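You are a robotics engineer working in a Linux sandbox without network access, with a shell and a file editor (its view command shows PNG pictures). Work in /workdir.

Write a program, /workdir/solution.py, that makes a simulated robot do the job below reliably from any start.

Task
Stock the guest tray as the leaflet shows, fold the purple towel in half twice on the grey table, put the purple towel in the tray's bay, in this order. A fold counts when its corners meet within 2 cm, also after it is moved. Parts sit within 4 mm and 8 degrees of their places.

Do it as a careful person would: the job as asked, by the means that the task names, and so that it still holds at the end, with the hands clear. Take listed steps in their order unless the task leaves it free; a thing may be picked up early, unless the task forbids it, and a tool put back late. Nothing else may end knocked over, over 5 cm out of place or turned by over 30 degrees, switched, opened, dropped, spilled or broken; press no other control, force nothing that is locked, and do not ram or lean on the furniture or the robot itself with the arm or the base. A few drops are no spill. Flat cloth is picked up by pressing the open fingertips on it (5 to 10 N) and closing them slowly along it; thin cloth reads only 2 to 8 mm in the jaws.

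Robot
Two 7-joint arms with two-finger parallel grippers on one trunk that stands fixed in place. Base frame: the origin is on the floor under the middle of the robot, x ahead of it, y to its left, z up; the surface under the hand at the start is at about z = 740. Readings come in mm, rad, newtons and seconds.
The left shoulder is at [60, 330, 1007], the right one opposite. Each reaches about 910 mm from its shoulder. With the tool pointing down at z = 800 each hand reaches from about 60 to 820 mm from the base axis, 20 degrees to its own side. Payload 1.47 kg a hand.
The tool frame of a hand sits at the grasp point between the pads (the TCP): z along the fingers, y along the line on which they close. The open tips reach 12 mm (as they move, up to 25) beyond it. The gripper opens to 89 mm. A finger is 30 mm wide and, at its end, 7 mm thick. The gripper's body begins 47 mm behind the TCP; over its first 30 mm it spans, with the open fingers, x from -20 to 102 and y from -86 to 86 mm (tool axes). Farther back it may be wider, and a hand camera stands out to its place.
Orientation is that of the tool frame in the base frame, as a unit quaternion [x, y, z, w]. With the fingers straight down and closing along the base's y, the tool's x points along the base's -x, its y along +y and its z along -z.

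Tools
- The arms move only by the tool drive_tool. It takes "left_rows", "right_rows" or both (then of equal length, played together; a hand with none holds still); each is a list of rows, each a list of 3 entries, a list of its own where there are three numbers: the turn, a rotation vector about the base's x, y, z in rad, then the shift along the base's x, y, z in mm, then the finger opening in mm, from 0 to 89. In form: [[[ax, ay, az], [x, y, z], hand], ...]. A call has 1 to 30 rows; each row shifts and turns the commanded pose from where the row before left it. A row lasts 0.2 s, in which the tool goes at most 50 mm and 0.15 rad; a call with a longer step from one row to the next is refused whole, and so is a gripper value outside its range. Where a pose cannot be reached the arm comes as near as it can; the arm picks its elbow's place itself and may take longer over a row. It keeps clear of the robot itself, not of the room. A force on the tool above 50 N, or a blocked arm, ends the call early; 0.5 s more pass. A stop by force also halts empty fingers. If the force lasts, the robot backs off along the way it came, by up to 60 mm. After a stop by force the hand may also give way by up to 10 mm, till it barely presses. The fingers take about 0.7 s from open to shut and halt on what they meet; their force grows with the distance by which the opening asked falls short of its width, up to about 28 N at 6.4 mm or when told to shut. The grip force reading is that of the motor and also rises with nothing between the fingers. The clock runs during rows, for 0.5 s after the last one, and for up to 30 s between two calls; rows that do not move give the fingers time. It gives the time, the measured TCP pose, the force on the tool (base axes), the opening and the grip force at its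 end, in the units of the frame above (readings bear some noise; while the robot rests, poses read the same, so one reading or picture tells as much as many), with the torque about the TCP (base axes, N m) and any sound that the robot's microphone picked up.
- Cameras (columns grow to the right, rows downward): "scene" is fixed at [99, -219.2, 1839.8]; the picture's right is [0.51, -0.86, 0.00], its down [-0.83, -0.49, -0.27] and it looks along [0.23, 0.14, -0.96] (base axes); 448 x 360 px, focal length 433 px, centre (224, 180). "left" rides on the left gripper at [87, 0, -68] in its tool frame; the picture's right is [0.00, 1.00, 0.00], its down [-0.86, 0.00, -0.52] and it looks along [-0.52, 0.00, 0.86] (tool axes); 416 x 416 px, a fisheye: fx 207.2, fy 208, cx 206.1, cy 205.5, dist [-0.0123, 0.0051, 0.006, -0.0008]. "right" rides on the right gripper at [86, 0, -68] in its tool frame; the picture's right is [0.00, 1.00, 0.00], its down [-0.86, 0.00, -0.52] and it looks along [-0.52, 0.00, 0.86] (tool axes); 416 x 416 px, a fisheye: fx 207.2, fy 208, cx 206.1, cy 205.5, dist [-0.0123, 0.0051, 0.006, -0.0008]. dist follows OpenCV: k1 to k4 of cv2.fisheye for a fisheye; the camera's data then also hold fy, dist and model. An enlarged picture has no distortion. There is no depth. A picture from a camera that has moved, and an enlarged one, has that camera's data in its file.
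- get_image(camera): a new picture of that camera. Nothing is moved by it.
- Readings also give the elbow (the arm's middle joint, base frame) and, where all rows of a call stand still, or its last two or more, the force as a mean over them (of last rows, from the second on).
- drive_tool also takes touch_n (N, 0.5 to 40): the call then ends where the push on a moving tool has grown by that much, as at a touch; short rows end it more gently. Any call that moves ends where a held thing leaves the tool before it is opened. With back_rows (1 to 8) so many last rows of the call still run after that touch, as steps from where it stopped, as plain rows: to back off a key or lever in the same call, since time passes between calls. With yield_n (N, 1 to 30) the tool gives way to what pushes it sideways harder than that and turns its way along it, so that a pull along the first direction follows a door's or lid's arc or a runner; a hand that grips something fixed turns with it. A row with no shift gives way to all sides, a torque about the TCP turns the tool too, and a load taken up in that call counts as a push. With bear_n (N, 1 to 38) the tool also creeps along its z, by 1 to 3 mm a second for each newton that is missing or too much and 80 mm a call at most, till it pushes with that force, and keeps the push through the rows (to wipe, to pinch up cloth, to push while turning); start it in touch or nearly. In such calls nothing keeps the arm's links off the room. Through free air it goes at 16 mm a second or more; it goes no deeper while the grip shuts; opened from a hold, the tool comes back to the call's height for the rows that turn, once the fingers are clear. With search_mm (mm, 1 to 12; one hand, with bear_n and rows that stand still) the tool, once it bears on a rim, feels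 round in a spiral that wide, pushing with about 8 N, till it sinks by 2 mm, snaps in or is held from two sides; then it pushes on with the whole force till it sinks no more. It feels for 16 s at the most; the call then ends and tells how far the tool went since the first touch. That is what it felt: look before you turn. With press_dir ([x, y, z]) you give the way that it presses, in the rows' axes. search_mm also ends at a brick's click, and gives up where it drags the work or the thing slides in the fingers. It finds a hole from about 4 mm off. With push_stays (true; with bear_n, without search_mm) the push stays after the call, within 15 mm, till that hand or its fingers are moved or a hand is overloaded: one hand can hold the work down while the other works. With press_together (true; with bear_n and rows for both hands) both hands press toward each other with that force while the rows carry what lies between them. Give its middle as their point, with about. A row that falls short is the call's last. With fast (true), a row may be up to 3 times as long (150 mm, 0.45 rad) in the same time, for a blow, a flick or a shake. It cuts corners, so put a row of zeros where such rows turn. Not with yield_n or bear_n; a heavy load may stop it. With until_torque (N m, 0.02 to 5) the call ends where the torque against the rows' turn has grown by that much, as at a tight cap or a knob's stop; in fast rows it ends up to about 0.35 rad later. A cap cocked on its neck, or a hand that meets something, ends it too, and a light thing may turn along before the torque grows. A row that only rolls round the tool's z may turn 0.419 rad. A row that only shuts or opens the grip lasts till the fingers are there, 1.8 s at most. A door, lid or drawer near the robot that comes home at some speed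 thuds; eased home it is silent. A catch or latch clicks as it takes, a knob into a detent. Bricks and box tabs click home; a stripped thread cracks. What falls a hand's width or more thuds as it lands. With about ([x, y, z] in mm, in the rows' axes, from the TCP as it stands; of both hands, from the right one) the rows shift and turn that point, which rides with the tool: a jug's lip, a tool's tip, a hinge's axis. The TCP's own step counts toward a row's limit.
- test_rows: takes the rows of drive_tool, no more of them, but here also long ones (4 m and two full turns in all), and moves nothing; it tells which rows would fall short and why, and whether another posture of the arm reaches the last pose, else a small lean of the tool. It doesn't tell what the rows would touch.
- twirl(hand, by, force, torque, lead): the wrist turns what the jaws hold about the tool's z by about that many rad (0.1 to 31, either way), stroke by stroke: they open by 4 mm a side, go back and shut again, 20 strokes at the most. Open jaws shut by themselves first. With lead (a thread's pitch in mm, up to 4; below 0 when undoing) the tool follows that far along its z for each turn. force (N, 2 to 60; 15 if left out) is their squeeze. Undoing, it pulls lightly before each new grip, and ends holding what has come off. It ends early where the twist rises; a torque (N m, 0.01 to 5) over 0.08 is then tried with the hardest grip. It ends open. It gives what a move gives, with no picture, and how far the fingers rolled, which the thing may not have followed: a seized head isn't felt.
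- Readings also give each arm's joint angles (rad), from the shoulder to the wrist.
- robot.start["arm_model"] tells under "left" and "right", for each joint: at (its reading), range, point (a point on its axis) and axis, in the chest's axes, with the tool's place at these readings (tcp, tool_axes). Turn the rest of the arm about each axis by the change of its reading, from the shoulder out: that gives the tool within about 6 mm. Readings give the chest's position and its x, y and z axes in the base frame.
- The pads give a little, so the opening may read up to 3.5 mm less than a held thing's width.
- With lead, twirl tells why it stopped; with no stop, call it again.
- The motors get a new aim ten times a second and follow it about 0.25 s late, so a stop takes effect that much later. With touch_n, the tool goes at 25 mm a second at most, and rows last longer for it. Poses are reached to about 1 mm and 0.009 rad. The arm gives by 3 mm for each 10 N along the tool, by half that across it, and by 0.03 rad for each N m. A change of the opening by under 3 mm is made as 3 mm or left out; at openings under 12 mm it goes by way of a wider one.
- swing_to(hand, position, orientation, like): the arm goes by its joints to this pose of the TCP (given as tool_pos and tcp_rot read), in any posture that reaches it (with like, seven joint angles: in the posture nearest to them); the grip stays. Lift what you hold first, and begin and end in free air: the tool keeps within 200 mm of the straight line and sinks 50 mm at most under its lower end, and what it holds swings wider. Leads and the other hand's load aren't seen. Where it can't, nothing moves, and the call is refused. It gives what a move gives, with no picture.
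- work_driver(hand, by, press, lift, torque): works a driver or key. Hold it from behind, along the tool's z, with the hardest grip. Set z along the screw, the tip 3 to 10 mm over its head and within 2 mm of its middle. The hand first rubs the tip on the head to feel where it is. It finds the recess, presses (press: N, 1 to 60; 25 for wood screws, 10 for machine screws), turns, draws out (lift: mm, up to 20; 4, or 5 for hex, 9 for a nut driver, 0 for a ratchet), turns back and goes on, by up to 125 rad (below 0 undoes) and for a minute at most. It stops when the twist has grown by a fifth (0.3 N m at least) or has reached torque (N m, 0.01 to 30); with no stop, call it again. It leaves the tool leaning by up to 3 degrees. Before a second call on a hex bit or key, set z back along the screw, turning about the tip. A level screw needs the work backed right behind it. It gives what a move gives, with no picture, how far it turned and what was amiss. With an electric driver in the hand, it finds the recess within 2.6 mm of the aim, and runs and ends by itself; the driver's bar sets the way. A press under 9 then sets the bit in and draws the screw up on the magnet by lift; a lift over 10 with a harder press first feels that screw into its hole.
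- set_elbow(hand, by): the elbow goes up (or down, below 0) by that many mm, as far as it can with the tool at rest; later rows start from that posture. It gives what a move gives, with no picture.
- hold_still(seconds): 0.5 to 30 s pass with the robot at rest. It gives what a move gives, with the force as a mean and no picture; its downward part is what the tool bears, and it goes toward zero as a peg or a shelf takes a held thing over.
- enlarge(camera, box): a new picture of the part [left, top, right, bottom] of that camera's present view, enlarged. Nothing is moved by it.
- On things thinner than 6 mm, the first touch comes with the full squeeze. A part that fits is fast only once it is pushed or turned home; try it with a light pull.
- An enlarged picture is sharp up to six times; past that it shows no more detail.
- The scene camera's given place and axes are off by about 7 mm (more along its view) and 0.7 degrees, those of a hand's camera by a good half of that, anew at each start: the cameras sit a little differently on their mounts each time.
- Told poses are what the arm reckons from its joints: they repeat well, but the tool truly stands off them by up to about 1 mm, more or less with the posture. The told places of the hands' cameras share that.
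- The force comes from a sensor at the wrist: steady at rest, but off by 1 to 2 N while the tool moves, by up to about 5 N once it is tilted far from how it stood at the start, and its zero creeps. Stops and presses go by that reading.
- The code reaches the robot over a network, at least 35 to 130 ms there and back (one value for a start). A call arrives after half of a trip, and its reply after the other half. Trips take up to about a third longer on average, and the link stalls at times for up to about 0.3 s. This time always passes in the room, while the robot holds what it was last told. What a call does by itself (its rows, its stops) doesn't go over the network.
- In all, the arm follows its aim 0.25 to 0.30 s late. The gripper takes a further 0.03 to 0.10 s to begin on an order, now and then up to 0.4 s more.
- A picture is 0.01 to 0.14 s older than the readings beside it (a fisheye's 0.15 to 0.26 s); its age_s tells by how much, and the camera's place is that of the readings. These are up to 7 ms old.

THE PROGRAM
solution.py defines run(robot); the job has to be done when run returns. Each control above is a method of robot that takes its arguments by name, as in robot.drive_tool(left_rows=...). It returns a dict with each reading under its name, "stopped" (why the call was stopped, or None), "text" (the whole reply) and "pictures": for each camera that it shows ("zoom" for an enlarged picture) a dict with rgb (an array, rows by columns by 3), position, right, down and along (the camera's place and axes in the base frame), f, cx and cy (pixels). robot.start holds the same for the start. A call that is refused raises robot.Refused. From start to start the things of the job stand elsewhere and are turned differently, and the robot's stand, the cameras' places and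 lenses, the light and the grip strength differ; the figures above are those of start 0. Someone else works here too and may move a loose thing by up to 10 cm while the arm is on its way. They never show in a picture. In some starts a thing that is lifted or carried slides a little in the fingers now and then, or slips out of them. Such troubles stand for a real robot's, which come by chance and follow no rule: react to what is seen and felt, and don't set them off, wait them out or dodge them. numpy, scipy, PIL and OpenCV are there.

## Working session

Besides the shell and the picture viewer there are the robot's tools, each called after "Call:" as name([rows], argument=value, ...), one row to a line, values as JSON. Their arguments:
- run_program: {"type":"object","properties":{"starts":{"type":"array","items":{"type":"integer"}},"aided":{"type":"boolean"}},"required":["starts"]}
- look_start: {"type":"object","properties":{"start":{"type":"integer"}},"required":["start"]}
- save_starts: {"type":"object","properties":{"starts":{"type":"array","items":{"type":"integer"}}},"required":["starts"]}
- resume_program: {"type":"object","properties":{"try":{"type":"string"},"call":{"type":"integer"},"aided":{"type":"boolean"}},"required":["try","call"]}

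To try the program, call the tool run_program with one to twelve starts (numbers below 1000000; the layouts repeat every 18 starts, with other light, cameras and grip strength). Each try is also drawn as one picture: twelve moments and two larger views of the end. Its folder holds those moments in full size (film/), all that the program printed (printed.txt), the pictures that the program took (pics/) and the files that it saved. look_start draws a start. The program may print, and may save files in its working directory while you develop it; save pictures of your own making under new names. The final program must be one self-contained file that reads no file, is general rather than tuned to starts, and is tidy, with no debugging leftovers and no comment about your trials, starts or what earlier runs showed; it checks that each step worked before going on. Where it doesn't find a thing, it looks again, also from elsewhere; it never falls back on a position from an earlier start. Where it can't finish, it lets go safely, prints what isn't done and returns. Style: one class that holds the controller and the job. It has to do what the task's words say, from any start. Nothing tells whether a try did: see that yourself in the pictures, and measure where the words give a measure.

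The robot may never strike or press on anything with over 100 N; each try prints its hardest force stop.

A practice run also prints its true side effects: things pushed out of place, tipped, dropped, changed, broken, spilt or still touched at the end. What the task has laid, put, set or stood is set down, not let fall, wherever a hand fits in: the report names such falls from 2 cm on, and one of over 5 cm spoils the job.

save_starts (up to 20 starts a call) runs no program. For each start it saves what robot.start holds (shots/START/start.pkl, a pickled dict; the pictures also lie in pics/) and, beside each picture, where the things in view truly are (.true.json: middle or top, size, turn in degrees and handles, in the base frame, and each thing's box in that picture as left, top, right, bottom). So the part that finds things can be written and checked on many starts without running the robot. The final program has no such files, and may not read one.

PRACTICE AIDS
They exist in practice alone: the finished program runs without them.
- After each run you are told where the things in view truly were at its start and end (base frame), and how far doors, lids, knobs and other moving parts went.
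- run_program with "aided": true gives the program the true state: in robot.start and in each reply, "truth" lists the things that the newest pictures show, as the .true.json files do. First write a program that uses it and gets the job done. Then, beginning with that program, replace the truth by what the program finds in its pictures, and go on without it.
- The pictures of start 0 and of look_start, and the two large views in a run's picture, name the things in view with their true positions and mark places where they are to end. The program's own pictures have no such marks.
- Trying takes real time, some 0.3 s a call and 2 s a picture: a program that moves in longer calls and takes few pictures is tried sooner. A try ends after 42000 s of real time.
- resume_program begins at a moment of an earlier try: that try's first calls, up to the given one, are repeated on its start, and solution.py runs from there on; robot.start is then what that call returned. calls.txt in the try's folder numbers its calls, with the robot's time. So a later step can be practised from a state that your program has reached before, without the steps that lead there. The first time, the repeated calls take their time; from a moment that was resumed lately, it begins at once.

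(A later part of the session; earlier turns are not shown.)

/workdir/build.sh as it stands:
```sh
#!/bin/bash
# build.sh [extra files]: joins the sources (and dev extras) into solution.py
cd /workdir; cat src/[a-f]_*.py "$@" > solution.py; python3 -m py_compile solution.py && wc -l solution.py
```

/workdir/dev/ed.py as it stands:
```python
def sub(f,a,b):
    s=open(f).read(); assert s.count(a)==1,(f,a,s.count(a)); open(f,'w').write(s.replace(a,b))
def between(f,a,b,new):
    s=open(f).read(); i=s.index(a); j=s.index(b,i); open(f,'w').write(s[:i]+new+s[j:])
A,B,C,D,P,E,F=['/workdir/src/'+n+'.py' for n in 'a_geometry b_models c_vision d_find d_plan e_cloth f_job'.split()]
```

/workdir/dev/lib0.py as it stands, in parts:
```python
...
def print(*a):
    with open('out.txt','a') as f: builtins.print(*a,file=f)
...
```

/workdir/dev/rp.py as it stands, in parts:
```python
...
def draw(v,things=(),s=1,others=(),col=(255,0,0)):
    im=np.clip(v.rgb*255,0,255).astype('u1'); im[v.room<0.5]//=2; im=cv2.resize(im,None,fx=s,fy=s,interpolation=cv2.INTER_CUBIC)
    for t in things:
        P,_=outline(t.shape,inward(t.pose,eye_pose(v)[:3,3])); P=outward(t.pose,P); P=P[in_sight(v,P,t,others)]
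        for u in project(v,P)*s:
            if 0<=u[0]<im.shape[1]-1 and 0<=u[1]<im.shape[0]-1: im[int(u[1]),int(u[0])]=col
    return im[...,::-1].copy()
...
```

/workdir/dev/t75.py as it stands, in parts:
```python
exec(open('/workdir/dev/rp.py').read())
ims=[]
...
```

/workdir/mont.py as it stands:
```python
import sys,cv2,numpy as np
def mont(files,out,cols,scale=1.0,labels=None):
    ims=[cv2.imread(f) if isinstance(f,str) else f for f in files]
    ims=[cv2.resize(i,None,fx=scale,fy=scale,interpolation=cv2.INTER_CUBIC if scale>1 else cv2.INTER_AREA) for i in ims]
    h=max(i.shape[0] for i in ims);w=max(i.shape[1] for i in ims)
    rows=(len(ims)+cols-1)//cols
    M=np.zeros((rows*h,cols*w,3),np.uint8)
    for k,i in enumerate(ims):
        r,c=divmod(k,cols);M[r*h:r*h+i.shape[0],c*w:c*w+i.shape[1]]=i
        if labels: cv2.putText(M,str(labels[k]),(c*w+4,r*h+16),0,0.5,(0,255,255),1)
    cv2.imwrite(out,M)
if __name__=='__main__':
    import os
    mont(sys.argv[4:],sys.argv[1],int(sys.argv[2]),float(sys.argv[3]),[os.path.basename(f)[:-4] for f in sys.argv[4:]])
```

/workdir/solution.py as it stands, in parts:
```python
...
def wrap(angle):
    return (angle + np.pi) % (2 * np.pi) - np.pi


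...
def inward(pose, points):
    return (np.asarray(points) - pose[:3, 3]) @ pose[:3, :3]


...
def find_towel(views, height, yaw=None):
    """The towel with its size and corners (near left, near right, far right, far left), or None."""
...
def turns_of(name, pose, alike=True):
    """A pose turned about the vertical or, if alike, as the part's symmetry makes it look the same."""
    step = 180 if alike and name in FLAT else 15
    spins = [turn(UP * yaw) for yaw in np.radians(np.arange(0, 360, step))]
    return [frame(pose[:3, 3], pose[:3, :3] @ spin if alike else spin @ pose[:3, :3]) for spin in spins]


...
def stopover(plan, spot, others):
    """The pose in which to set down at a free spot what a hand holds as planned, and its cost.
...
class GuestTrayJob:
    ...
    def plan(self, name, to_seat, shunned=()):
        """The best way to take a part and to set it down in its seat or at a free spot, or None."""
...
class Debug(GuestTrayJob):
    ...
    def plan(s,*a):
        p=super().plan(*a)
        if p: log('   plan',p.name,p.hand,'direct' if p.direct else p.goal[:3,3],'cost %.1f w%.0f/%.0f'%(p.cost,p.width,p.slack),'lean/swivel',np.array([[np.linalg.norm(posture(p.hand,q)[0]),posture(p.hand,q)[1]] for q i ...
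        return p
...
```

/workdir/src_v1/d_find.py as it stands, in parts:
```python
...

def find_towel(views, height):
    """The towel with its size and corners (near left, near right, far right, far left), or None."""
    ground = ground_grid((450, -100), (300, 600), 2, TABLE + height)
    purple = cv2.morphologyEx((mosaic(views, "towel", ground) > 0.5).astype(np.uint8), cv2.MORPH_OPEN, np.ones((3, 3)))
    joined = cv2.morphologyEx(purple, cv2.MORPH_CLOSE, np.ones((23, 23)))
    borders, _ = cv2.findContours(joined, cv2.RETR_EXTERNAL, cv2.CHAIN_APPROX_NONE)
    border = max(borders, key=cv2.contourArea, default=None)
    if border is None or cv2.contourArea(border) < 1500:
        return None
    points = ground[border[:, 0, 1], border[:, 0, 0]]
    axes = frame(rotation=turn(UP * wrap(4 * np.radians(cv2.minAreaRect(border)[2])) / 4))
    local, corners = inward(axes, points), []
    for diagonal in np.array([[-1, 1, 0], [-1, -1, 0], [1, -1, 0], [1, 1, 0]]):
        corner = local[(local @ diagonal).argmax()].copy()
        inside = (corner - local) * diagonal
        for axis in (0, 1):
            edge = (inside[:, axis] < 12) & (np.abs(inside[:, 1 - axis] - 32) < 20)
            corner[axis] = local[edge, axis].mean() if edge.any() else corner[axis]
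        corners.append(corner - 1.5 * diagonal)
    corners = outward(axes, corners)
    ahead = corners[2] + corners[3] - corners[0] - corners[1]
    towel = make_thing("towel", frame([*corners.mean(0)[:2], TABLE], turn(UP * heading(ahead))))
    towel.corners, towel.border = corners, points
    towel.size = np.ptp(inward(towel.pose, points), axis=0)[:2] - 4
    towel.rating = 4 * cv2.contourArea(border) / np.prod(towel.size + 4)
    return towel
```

```bash
cd /workdir && ./build.sh && awk 'length>120' solution.py; python3 -m pyflakes solution.py 2>&1 | head; cat src/a_geometry.py; sed -n 1,60p src/c_vision.py
```

```text
1824 solution.py
python3.13: No module named pyflakes
"""Stock the guest tray, fold the purple towel twice and lay it in the tray's bay.

Lengths are in mm and angles in rad. A pose is a 4x4 matrix. Everything is found with the hand
cameras, by fitting the outlines of simple solid models to the edges in their pictures.
"""
from contextlib import suppress
from functools import lru_cache
from itertools import permutations, product
from types import SimpleNamespace

import cv2
import numpy as np
from scipy import fft, ndimage
from scipy.spatial.transform import Rotation

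TABLE = 740.0
UP = np.array([0.0, 0.0, 1.0])
HANDS = ("left", "right")


# ---------------------------------------------------------------------------------------- geometry

def unit(vector):
    vector = np.asarray(vector, float)
    return vector / (np.linalg.norm(vector, axis=-1, keepdims=True) + 1e-12)


def wrap(angle):
    return (angle + np.pi) % (2 * np.pi) - np.pi


def heading(vector):
    return np.arctan2(vector[1], vector[0])


def turn(vector):
    return Rotation.from_rotvec(vector).as_matrix()


def turn_between(first, second):
    """The rotation vector, in base axes, that takes one pose's orientation to another's."""
    return Rotation.from_matrix(second[:3, :3] @ first[:3, :3].T).as_rotvec()


def close_to(first, second, slack):
    """Whether two poses agree within a distance, and within the turn that moves a point 80 mm off as far."""
    shift, angle = np.linalg.norm([(first - second)[:3, 3], turn_between(first, second)], axis=1)
    return shift < slack and angle < slack / 80


def arc_between(first, second):
    """The shortest rotation vector that takes one direction to another."""
    axis = np.cross(first, second)
    return unit(axis) * np.arctan2(np.linalg.norm(axis), first @ second)


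def frame(position=(0, 0, 0), rotation=np.eye(3)):
    pose = np.eye(4)
    pose[:3, :3], pose[:3, 3] = rotation, position
    return pose


def shifted(pose, shift):
    return frame(pose[:3, 3] + shift, pose[:3, :3])


def inverse(pose):
    return frame(-pose[:3, 3] @ pose[:3, :3], pose[:3, :3].T)


def outward(pose, points):
    """Points given in a pose's frame, as seen from outside it."""
    return np.asarray(points) @ pose[:3, :3].T + pose[:3, 3]


def inward(pose, points):
    return (np.asarray(points) - pose[:3, 3]) @ pose[:3, :3]


def block(x, y, z, radius=0):
    """An upright box with rounded corners, from its spans: middle, half sizes and radius."""
    spans = np.array([x, y, z], float)
    return np.r_[spans.mean(1), np.ptp(spans, axis=1) / 2, radius]


def box_corners(half):
    return np.array(list(product((-1, 1), repeat=3))) * half


def distance(blocks, points):
    """Signed distance from points to the nearest of some blocks."""
    out = np.abs(points[..., None, :] - blocks[:, :3]) - blocks[:, 3:6]
    radius = blocks[:, 6]
    x, y, z = out[..., 0] + radius, out[..., 1] + radius, out[..., 2]
    side = np.hypot(np.maximum(x, 0), np.maximum(y, 0)) + np.minimum(np.maximum(x, y), 0) - radius
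    return (np.hypot(np.maximum(side, 0), np.maximum(z, 0)) + np.minimum(np.maximum(side, z), 0)).min(-1)


def rim(length, width, z, radius=0, x=0, y=0):
    """The corners of a level rectangle with rounded corners."""
    angles = np.linspace(0, np.pi / 2, 7 if radius else 1)
    points = []
    for quarter, (sx, sy) in enumerate(((1, 1), (-1, 1), (-1, -1), (1, -1))):
        for angle in angles + quarter * np.pi / 2:
            points.append([x + sx * (length / 2 - radius) + radius * np.cos(angle),
                           y + sy * (width / 2 - radius) + radius * np.sin(angle), z])
    return np.array(points)


def circle(radius, z, x=0, y=0):
    return rim(2 * radius, 2 * radius, z, radius, x, y)


def along(corners, spacing):
    """Evenly spaced points on a closed polygon, and its direction at each."""
    steps = np.roll(corners, -1, 0) - corners
    lengths = np.linalg.norm(steps, axis=1)
    ends = np.cumsum(lengths)
    places = np.arange(spacing / 2, ends[-1], spacing)
    side = np.searchsorted(ends, places)
    directions = unit(steps[side])
    return corners[side] + directions * (places - ends[side] + lengths[side])[:, None], directions


def surface_points(blocks, spacing):
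    points = []
    for solid in blocks:
        for z in np.linspace(-solid[5], solid[5], int(2 * solid[5] / spacing) + 2):
            points.append(along(rim(*2 * solid[3:5], solid[2] + z, solid[6], *solid[:2]), spacing / 2)[0])
    return np.concatenate(points)


def fingertip(opening):
    """How far the fingertips reach beyond the TCP."""
    return float(np.interp(opening, [0, 15, 28, 44, 56, 70, 89], [24.6, 25.2, 25.1, 23.7, 22, 18.8, 12.5]))


def gripper_blocks(opening):
    """The gripper, its camera and the wrist, in the tool frame."""
    tip, gap = fingertip(opening), opening / 2
    blocks = [block((-20, 37), (-52, 52), (-150, -47), 15), block((30, 102), (-26, 26), (-112, -47)),
              block((-53, -30), (-25, 25), (-115, -75)), block((-52, 52), (-52, 52), (-290, -140), 50)]
    for side in (-1, 1):
        for wide, thick, near, far in ((15, 8, 0, 10), (15, 12, 10, 30), (16, 20, 30, 40), (19, 30, 40, 52),
                                       (19, 41, 52, 85)):
            blocks.append(block((-wide, wide), (side * gap, side * (gap + thick)), (tip - far, tip - near)))
    return np.array(blocks)


# ------------------------------------------------------------------------------------------ vision

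# How far the shift and the turn of a free thing, and of one that rests level, may be from a guess.
FREE_DOUBT = (9, 9, 5, 0.1, 0.1, 0.3)
LEVEL_DOUBT = (9, 9, 0.01, 1e-4, 1e-4, 0.3)
# How far edges are looked for, round by round, when the guess is a close one.
SHORT_REACHES = (3, 2, 1.2, 1)


def eye_pose(view):
    return view.tool @ view.camera.correction @ view.mount


def project(view, points):
    """Pixel places of points; those behind the camera land far outside the picture."""
    x, y, z = np.moveaxis(inward(eye_pose(view), points), -1, 0)
    if view.fisheye is None:
        scale = 1 / np.maximum(z, 1e-3)
    else:
        off = np.hypot(x, y) + 1e-9
        angle = np.minimum(np.arctan2(off, z), 1.6)
        square, (k1, k2, k3, k4) = angle * angle, view.fisheye
        scale = angle * (1 + square * (k1 + square * (k2 + square * (k3 + square * k4)))) / off
    return np.stack([x * scale, y * scale], -1) * view.focal + view.centre


def sample(image, pixels):
    places = np.clip(pixels - 0.5, -9, 999).astype(np.float32)
    return cv2.remap(image, places, None, cv2.INTER_LINEAR)


def make_view(picture, camera, tool, opening):
    """A picture with its camera, in Lab colours, and the part of it that shows the room."""
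    axes = Rotation.from_matrix(np.array([picture[name] for name in ("right", "down", "along")]).T).as_matrix()
    view = SimpleNamespace(mount=inverse(tool) @ frame(picture["position"], axes), camera=camera, tool=tool,
                           focal=np.array([picture["f"], picture.get("fy", picture["f"])]),
                           centre=np.array([picture["cx"], picture["cy"]]),
                           fisheye=np.array(picture["dist"]) if picture.get("model") else None)
    rgb = cv2.GaussianBlur(np.asarray(picture["rgb"], np.float32), (0, 0), 0.7)
    rows, columns = np.indices(rgb.shape[:2])
    room = np.ones(rgb.shape[:2], np.uint8)
    if view.fisheye is not None:
        room[np.hypot(columns - view.centre[0], rows - view.centre[1]) > 1.07 * view.focal[0]] = 0
        room[rows > view.centre[1] + 0.6 * view.focal[1]] = 0
    for solid in (block((-60, 38), (-52, 52), (-48, -46)), *gripper_blocks(opening)[4:]):
        corners = solid[:3] + box_corners(solid[3:6] + 1)
        pixels = np.clip(project(view, outward(tool, corners)), -9999, 9999)
        cv2.fillConvexPoly(room, cv2.convexHull(pixels.astype(np.int32)), 0)
    view.room = cv2.erode(room, np.ones((5, 5), np.uint8), borderValue=0).astype(np.float32)
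    if camera.grey is None:
        camera.grey = table_grey(view, rgb)
    view.rgb = rgb * (0.55 / camera.grey)
    view.lab = cv2.cvtColor(np.clip(view.rgb * 0.75, 0, 1), cv2.COLOR_RGB2Lab)
    view.exposed = ((view.lab[..., 0] > 5) & (rgb.max(2) < 240)).astype(np.float32)
    view.bright = (view.lab[..., 0] > 34) & (rgb.min(2) < 248)
    view.colours = {}
    return view
```

```bash
cd /workdir && sed -n 200,300p src/d_plan.py; cat src/e_cloth.py; sed -n 268,345p src/d_find.py
```

```text
    angle = np.linalg.norm(turn_between(pose, nearest_turn(name, goal, pose)))
    return np.array([np.hypot(*error[:2]), abs(error[2]), angle])


def free_spots(thing, things, shunned):
    """A few standing poses for a part on clear ground that both hands reach, the best first.

    shunned gives poses to stay away from, each with a distance.
    """
    name, half = thing.name, thing.shape.half
    lying = name in ROUND and thing.pose[2, 2] < 0.7
    under = circle(np.hypot(half[0], half[2 if lying else 1]) + 7, TABLE + 15)
    standing = [other for other in things if other.name not in ("board", "towel")]
    # The towel keeps a lying bottle from rolling, but is a poor floor for a standing one.
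    on_towel = -3 if lying else 1 if name in FLAT else 3
    rated, spots = [], []
    for x, y in product(range(330, 511, 15), range(-150, 261, 15)):
        heights = ground_height(under + [x, y, 0], things) - TABLE
        room = gaps(under + [x, y, 0], standing).min()
        reach = max(np.hypot(x - shoulder[0], y - shoulder[1]) for shoulder in SHOULDERS.values())
        if np.ptp(heights) < (5 if name in FLAT else 1) and heights.max() < 10 and room > 7 and reach < 660:
            cost = (np.ptp(heights) / 2 + (heights.max() == 4) * on_towel + (50 - room) / 10
                    + np.hypot(x - 410, y - 40) / 120)
            rated.append((cost, (x, y, TABLE + heights.max() + half[2])))
    for _, place in sorted(rated):
        if len(spots) < 4 and all(np.linalg.norm(pose[:3, 3] - place) > apart for pose, apart in shunned):
            spots.append(frame(place))
            shunned = [*shunned, (spots[-1], 50)]
    return spots


def stopover(plan, spot, others):
    """The pose in which to set down at a free spot what a hand holds as planned, and its cost.

    An overturned part is tipped until it topples. A part that is held too squarely to be righted is laid down again.
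    """
    name, (x, y, z), half = plan.name, spot[:3, 3], SHAPES[plan.name].half
    if plan.hold[2, 2] < (-0.7 if name in ROUND and plan.hand == "left" else -0.3):
        return spot, 4
    if name in FLAT:
        tipped = (pointing_down(UP, 0, (0, TOPPLING[name][1], 0)) @ plan.hold)[:3, :3]
        if abs(tipped[2, 2]) > 0.8 if name == "soap" else tipped[2, 2] > 0.15:
            return frame((x, y, z - half[2] + np.abs(tipped[2]) @ half), tipped), 4
    lying = frame((x, y, z), (pointing_down(UP, 0) @ plan.hold)[:3, :3])
    return levelled(name, lying, others), 25 if name in FLAT else 14


def placings(plan, place, others, direct):
    """Ways to set down in its seat, or at a free spot, what a hand holds as planned, the best first."""
    options, (place, extra) = [], (place, 0) if direct else stopover(plan, place, others)
    goals = turns_of(plan.name, place, direct)
    if direct and plan.name in FLAT:
        others = [other for other in others if other.name not in FLAT]
    for goal in sorted(goals, key=lambda goal: strain(plan.hand, goal @ inverse(plan.hold)))[:16]:
        put = goal @ inverse(plan.hold)
        cost = strain(plan.hand, put) + 0.15 * abs(posture(plan.hand, put)[1] - posture(plan.hand, plan.take)[1])
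        if np.isfinite(cost):
            cost += crowding(shifted(put, UP * 3), plan.width + plan.slack / 2, others)
        if np.isfinite(cost):
            # A lying part is easiest to stand up if its top points toward the right arm.
            cost += plan.cost + extra + 2 * goal[:2, 2] @ unit((goal[:3, 3] - SHOULDERS["right"])[:2])
            options.append(SimpleNamespace(**{**vars(plan), "cost": cost, "goal": goal, "put": put, "direct": direct}))
    return sorted(options, key=lambda option: option.cost)


def takings(hand, thing, others, failed):
    """Ways for a hand to take a part, the best first; tool poses that have failed before count against theirs."""
    options, grounds = [], [other for other in others if other.name in GROUNDS]
    for take, width, room, cost in grips(thing):
        cost += strain(hand, take)
        if np.isfinite(cost):
            cost, slack = min((cost + crowding(take, width + slack, others) + (16 - slack) / 6, slack)
                              for slack in {min(16, room), min(10, room)})
        if np.isfinite(cost) and np.isfinite(crowding(shifted(take, UP), width, grounds)):
            cost += 3 * sum(close_to(take, each, 20) for each in failed)
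            options.append(SimpleNamespace(name=thing.name, hand=hand, cost=cost, take=take, width=width, slack=slack,
                                           hold=inverse(take) @ thing.pose))
    return sorted(options, key=lambda option: option.cost)


def raised(pose, plan=None, spare=0):
    """A tool pose, lifted if need be until the gripper and what it holds pass over everything."""
    points = gripper_points(50)
    if plan:
        points = np.r_[points, outward(plan.hold, box_corners(SHAPES[plan.name].half))]
    return shifted(pose, UP * max(0, CLEAR + spare - outward(pose, points)[:, 2].min()))


def route(hand, start, end, plan=None):
    """Poses that lead up, across and down from one pose to another."""
    across = glide(hand, raised(start, plan), raised(end, plan), 5)
    return [raised(pose, plan) for pose in (start, *across)] + [end]


# The room that the hands need between the flat towel and other things.
TOWEL_ROOM = {"board": 12, "tray": 30, "leaflet": 30}
# By the towel's number of layers: how high it may lie.
THICKNESS = {1: 9, 2: 17, 4: 32}
# The least width that the jaws read when they hold all its layers.
HELD = {1: 2.2, 2: 6.4, 4: 8.8}
# Where the folds take hold, ahead and to the left of the corner that moves, and where they lay that hold, from the
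# corner that it is to meet. The far edge is laid a little to the left, as it takes the shorter way round next time.
NEAR_FOLD = {"left": ((-35, -25, 0), (43, -19, 0)), "right": ((-35, 25, 0), (39.5, 39.5, 0))}
LEFT_FOLD = ((75, 50, 0), (75.5, -44, 0))
FOLDED_SIZE = (173, 130)
# The folded towel is scooped up along its diagonal, at this offset from where its four corners meet.
DIAGONAL = np.array([0.8, -0.6, 0])
SCOOP = np.array([54.0, -38, 0])
SCOOP_OPENING = 79
CARRYING_LEAN = 0.2
# How far along the diagonal and how high the fingertips go, to lift it without dragging and to lay it flat again.
LIFTING = ((16, 27), (34, 55), (44, 150))
LAYING = ((120, 170), (105, 140), (63, 82), (22, 44), (0, 32))


def towel_lack(pose, things, brink):
    """How much room the flat towel lacks at a pose: for the fingers, the cameras and the bent left arm."""
    length, width, _ = 2 * SHAPES["towel"].half
    edges = outward(pose, along(rim(length, width, 4), 20)[0])
    cameras = outward(pose, ground_grid((0, 0), (length / 2 - 13, width / 2 + 87), 20, 70).reshape(-1, 3))
    reach = np.linalg.norm((outward(pose, [[43 - length / 2, width / 2 - 15, 0]]) - SHOULDERS["left"])[:, :2], axis=1)
    lacks = [brink + 2 - edges[:, 0], 5 - gaps(cameras, things), 312 - reach]
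    lacks += [TOWEL_ROOM.get(thing.name, 30) - gaps(edges, [thing]) for thing in things]
    return np.linalg.norm(np.maximum(np.concatenate(lacks), 0), 4)


def towel_spot(towel, things, brink):
    """Where the flat towel should lie to be folded, or None if it lies well enough."""
    sides = [thing for thing in things if thing.name != "leaflet"]
    spot = min((frame((brink + 6 + towel.shape.half[0], y, TABLE)) for y in range(-300, 300, 4)),
               key=lambda pose: towel_lack(pose, sides, brink) + abs((pose - towel.pose)[1, 3]) / 40)
    return spot if towel_lack(towel.pose, things, brink) > towel_lack(spot, things, brink) + 7 else None


def room_spot(towel, tool, opening, things, brink):
    """Where the folded towel should lie for the right hand to have room at a pose on it, or None if it has."""
    gripper = outward(tool, gripper_points(opening))
    tips = gripper[gripper[:, 2] < TABLE + 12]
    edges = outward(towel.pose, along(rim(SHAPES["towel"].half[0], towel.size[1], 4), 20)[0])

    def lack(shift):
        lacks = [9 - gaps(gripper + shift, things), 3 - gaps(edges + shift, things),
                 brink + 8 - (tips + shift)[:, 0], brink - (edges + shift)[:, 0]]
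        return np.concatenate(lacks).max()

    def cost(shift):
        far = max(np.linalg.norm((towel.corners[0] + shift - SHOULDERS["right"])[:2]) - 600, 0)
        return max(lack(shift), 0) + max(lack(0.8 * shift), 0) / 2 + np.linalg.norm(shift) / 25 + far / 8

    best = min((turn(UP * angle) @ [length, 0, 0]
                for angle, length in product(np.radians(np.arange(-105, 106, 15)), range(20, 151, 15))), key=cost)
    return shifted(towel.pose, best) if lack(np.zeros(3)) > max(lack(best), 0) + 3 else None


def pinching(tip, direction, side, lean, opening=0):
    """The tool pose that has a fingertip at a point, the other finger being behind it along a direction.

    The fingers lean into that direction, and the camera stands out to its left (side 1) or right (-1).
    """
    tool = pointing_down(tip, heading(direction) + side * np.pi / 2, np.cross(direction, UP) * lean)
    return shifted(backed(tool, fingertip(opening)), -opening / 2 * (direction * np.cos(lean) + UP * np.sin(lean)))


def closing(opening):
    """Openings that shut the jaws slowly."""
    return [*np.arange(11.4, opening - 3, 3.4)[::-1], 0, 0]


def at_height(point, height):
    return np.array([*point[:2], TABLE + height])


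def laying(tray, side, way):
    """Tool poses that trail the hanging towel into the bay, along it one way or the other, and their direction."""
    goal = tray @ frame(BAY, turn(UP * (way * np.pi / 2 + 0.07)))
    last, direction = outward(goal, SCOOP + [-79, 65, 0]), goal[:3, :3] @ DIAGONAL
    path = [pinching(last + direction * out + UP * up, direction, side, CARRYING_LEAN, 14) for out, up in LAYING]
    return path, direction

def find_leaflet(views, tray):
    """The leaflet, from where its cream and brown paper begins behind the other things."""
    ground, yaws = ground_grid((660, -100), (140, 520), 4, TABLE + 2), np.radians(np.arange(-20, 21, 2.0))
    paper = np.maximum(mosaic(views, "cream", ground), mosaic(views, "board", ground)) * beside(tray, ground, 30)
    x, y, _ = np.moveaxis(np.array([ground_grid((0, 0), 272, 4, 0) @ turn(UP * yaw) for yaw in yaws]), -1, 0)
    stencils = 2.0 * ((x > 2) & (x < 40) & (np.abs(y) < 210)) - ((np.abs(x) < 40) & (np.abs(y) < 250))
    layer, row, column = peaks(slide(spectra(stencils, paper.shape), paper), 1, 1)[0]
    return make_thing("leaflet", frame([*ground[row, column, :2], TABLE], turn(UP * yaws[layer])))


def find_walls(views):
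    """The walls beside the table, from where its grey gives way to cream on the left."""
    ground, surplus = ground_grid((500, 580), (160, 180), 4, TABLE), 0
    for view in views:
        pixels = project(view, ground)
        surplus = surplus + sample(view.room * (colour_map(view, "cream") * view.exposed - 0.6), pixels).sum(1)
    return make_thing("walls", frame([500, ground[np.cumsum(surplus).argmin(), 0, 1], TABLE]))


def find_brink(views):
    """The x of the table's near edge, where the dark floor gives way to it."""
    ground = ground_grid((260, -100), (120, 400), 2, TABLE)
    total, count = 0, 0.1
    for view in views:
        pixels = project(view, ground)
        room = sample(view.room, pixels)
        total, count = total + room * sample(view.lab[..., 0], pixels), count + room
    light = np.median(total / count, 0)
    rise = np.diff(light[:-10]).argmax()
    return ground[0, rise + (light[rise:] > 0.9 * light[rise + 8]).argmax(), 0]


def find_towel(views, height, yaw=None):
    """The towel with its size and corners (near left, near right, far right, far left), or None."""
    ground = ground_grid((450, -100), (300, 600), 2, TABLE + height)
    purple = cv2.morphologyEx((mosaic(views, "towel", ground) > 0.5).astype(np.uint8), cv2.MORPH_OPEN, np.ones((3, 3)))
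    joined = cv2.morphologyEx(purple, cv2.MORPH_CLOSE, np.ones((23, 23)))
    borders, _ = cv2.findContours(joined, cv2.RETR_EXTERNAL, cv2.CHAIN_APPROX_NONE)
    border = max(borders, key=cv2.contourArea, default=None)
    if border is None or cv2.contourArea(border) < 800:
        return None
    points = ground[border[:, 0, 1], border[:, 0, 0]]
    yaw = wrap(4 * np.radians(cv2.minAreaRect(border)[2])) / 4 if yaw is None else yaw
    axes = frame(rotation=turn(UP * yaw))
    local, corners = inward(axes, points), []
    for diagonal in np.array([[-1, 1, 0], [-1, -1, 0], [1, -1, 0], [1, 1, 0]]):
        corner = local[(local @ diagonal).argmax()].copy()
        inside = (corner - local) * diagonal
        for axis in (0, 1):
            edge = (inside[:, axis] < 12) & (np.abs(inside[:, 1 - axis] - 32) < 20)
            corner[axis] = local[edge, axis].mean() if edge.any() else corner[axis]
        corners.append(corner - 1.5 * diagonal)
    corners = outward(axes, corners)
    ahead = corners[2] + corners[3] - corners[0] - corners[1]
    towel = make_thing("towel", frame([*corners.mean(0)[:2], TABLE], turn(UP * heading(ahead))))
    towel.corners, towel.border = corners, points
    towel.size = np.ptp(inward(towel.pose, points), axis=0)[:2] - 4
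    towel.rating = 4 * cv2.contourArea(border) / np.prod(towel.size + 4)
    return towel


def towel_misfit(towel, views, height):
    """How long a stretch shows ground just inside the towel's known border, or purple just outside it."""
    diagonals = np.sign(inward(towel.pose, towel.corners))[:, :2] @ towel.pose[:3, :2].T
    inner, outer = (along(towel.corners * [1, 1, 0] + margin * diagonals, 4)[0] + UP * TABLE for margin in (-12, 12))
    stretch = 0
    for view in views:
        bare, purple = view.room * (colour_map(view, "towel") < 0.3), view.room * (colour_map(view, "towel") > 0.7)
        stretch += 4 * sample(bare, project(view, inner + UP * height / 3)[None]).sum()
        stretch += 4 * sample(purple, project(view, outer + [[UP * 0], [UP * height]])).min(0).sum()
    return stretch
```

```bash
cd /workdir && python3 - <<'EOF'
import re,ast
s=open('solution.py').read(); t=ast.parse(s)
names=set()
for n in ast.walk(t):
    if isinstance(n,(ast.FunctionDef,ast.ClassDef)): names.add(n.name)
for n in t.body:
    if isinstance(n,ast.Assign):
        for x in ast.walk(n.targets[0]):
            if isinstance(x,ast.Name): names.add(x.id)
print('once:',[n for n in names if len(re.findall(r'\b%s\b'%n,s))<2])
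for f in ast.walk(t):
    if isinstance(f,ast.FunctionDef):
        st={x.id for x in ast.walk(f) if isinstance(x,ast.Name) and isinstance(x.ctx,ast.Store)}|{a.arg for a in f.args.args}
        ld={x.id for x in ast.walk(f) if isinstance(x,ast.Name) and isinstance(x.ctx,ast.Load)}
        if st-ld-{'_','self'}: print(f.name,st-ld-{'_','self'})
ats={x.attr for x in ast.walk(t) if isinstance(x,ast.Attribute) and isinstance(x.ctx,ast.Store)}; atl={x.attr for x in ast.walk(t) if isinstance(x,ast.Attribute) and isinstance(x.ctx,ast.Load)}
print('attrs',ats-atl)
EOF
grep -n "find_towel(" solution.py | cut -c1-140; grep -n "\.rgb\|\.border" solution.py dev/debug.py | cut -c1-140; grep -n "towel" dev/debug.py | cut -c1-200
```

```text
once: ['__init__']
outline_scores {'score'}
attrs {'border'}
725:def find_towel(views, height, yaw=None):
1393:        self.note(find_towel(everywhere, 6) or make_thing("towel", frame([*TABLE_ZONE[0], TABLE])))
1616:            towel = find_towel(views, 5) or find_towel(sum(self.survey().values(), []), 5)
1621:            towel = find_towel(views, 5 + 4 * folds) or towel
1623:                side = find_towel([view], 5 + 4 * folds)
1781:            towel = find_towel(self.inspect(), 22)
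solution.py:276:    view.rgb = rgb * (0.55 / camera.grey)
solution.py:277:    view.lab = cv2.cvtColor(np.clip(view.rgb * 0.75, 0, 1), cv2.COLOR_RGB2Lab)
solution.py:748:    towel.corners, towel.border = corners, points
8:NAMES={'dish':'white soap dish','rack':'bamboo soap rack','soap':'orange guest soap','mug':'blue tooth mug','green':'green guest bottle','pink':'pink guest bottle','yellow':'yellow guest bottle','tr
44:        if T and t.name=='towel': e='size %s '%t.size+('err %s'%(t.corners-T['own_corners'])[:,:2].round().astype(int).tolist() if t.size[0]>260 else 'c0 err %s '%(t.corners[0]-T['own_corners'][0])
50:        T=s.robot.truth.get('purple towel')
62:        s.look(h); T=s.robot.truth['purple towel']; tr=s.things['towel'].pose; t=inward(tr,backed(s.pose(h),-25)[:3,3]); c=inward(tr,T['own_corners'])[[0,3,2,1]]
78:    def slide_towel(s,spot,n):
79:        if spot is not None: log('    SLIDE',n,(spot-s.things['towel'].pose)[:2,3])
80:        return super().slide_towel(spot,n)
94:        R={n:s.things.pop(n) for n in ROUND}; s.note(find_towel(views['left']+views['right'],6)); s.fold_towel(); s.things.update(R); s.carry_towel()
96:        if not CFG.get('towel'): super().stock_tray()
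104:        if CFG.get('towel'): s.seated=set(PARTS); return s.look_around('right',s.things['tray'].pose[:3,3])
130:    h='right'; s.look(h); T=s.robot.truth['purple towel']; tr=s.things['tray'].pose@frame(BAY,turn(UP*np.pi/2)); c=inward(tr,T['own_corners'])[[0,3,2,1]]
148:for name in 'prepare stock pick put search let_go swing feel fold_towel stow_towel arrange_towel inspect fold_near fold_left carry_towel pinch release look_at_towel'.split():
151:_tm=towel_misfit
152:def towel_misfit(*a):
165:        elif CFG.get('towel'): job.quick()
```

```bash
cd /workdir && python3 - <<'EOF'
exec(open('/workdir/dev/ed.py').read())
sub(D,'def find_towel(views, height, yaw=None):','def find_towel(views, height):')
sub(D,'''    yaw = wrap(4 * np.radians(cv2.minAreaRect(border)[2])) / 4 if yaw is None else yaw
''','''    yaw = wrap(4 * np.radians(cv2.minAreaRect(border)[2])) / 4
''')
sub(D,'''    towel.corners, towel.border = corners, points
    towel.size = np.ptp(inward(towel.pose, points), axis=0)[:2] - 4
    towel.rating = 4 * cv2.contourArea(border) / np.prod(towel.size + 4)
''','''    towel.corners, towel.size = corners, np.ptp(inward(towel.pose, points), axis=0)[:2] - 4
''')
sub(C,'''    view.rgb = rgb * (0.55 / camera.grey)
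    view.lab = cv2.cvtColor(np.clip(view.rgb * 0.75, 0, 1), cv2.COLOR_RGB2Lab)
''','''    view.lab = cv2.cvtColor(np.clip(rgb * (0.4125 / camera.grey), 0, 1), cv2.COLOR_RGB2Lab)
''')
sub('/workdir/dev/rp.py','np.clip(v.rgb*255,0,255)','np.clip(cv2.cvtColor(v.lab,cv2.COLOR_Lab2RGB)*340,0,255)')
sub(P,'''    options, (place, extra) = [], (place, 0) if direct else stopover(plan, place, others)
    goals = turns_of(plan.name, place, direct)
''','''    place, extra = (place, 0) if direct else stopover(plan, place, others)
    options, goals = [], turns_of(plan.name, place, direct)
''')
sub(P,'''        if abs(tipped[2, 2]) > 0.8 if name == "soap" else tipped[2, 2] > 0.15:
''','''        topples = abs(tipped[2, 2]) > 0.8 if name == "soap" else tipped[2, 2] > 0.15
        if topples:
''')
sub(E,'''# corner that it is to meet. The far edge is laid a little to the left, as it takes the shorter way round next time.
''','''# corner that it is to meet. The far edge is laid a little to the left, as it lies inside the second fold's bend.
''')
EOF
grep -n "towel.*rating\|rating.*towel" src/*.py; ./build.sh; awk 'length>120' solution.py; python3 -c "import solution"; cp -r src src_v18; cat dev/ev.py; grep -n "open(\|pickle\|truth\|print(" solution.py
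```

```text
1822 solution.py
# rows: start | tray x y yaw | dish x y z yaw | rack | soap | mug x y z | green | pink | yellow | towel mid x y | 4 corners x y
import sys,numpy as np
from itertools import permutations
R=((87.5,101.9),(123.1,61.8),(51.9,61.8))
for l in sys.stdin:
    if not l.strip(): continue
    g=[np.array(x.split(),float) for x in l.split('|')]; t=g[1]; a=np.radians(t[2]); M=np.array([[np.cos(a),-np.sin(a)],[np.sin(a),np.cos(a)]])
    loc=lambda p:(p[:2]-t[:2])@M
    flat=['%.1f/%d/%d'%(np.linalg.norm(loc(p)-(87.5,-85.7)),p[2],(p[3]-t[2]+90)%180-90) for p in g[2:5]]
    mug='%.1f'%np.linalg.norm(loc(g[5])-(87.5,-5.4))
    b=['%d:%.1f'%min(((i,np.linalg.norm(loc(p)-r)) for i,r in enumerate(R)),key=lambda x:x[1]) for p in g[6:9]]
    c=g[10].reshape(4,2); sp=np.linalg.norm(c[:,None]-c[None],axis=2).max()
    print(int(g[0][0]),*flat,'mug',mug,*b,'z',[int(p[2]) for p in g[5:9]],'towel',(loc(g[9])-(-54.5,0)).round(),'spread %.1f'%sp)
1173:            print(f"Not done: {', '.join(name for name, _ in steps)} ({trouble}).")
1179:                print(f"The {hand} hand is not parked ({trouble}).")
1639:                        print("Not done well: the towel is folded twice, but its corners do not meet.")
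```

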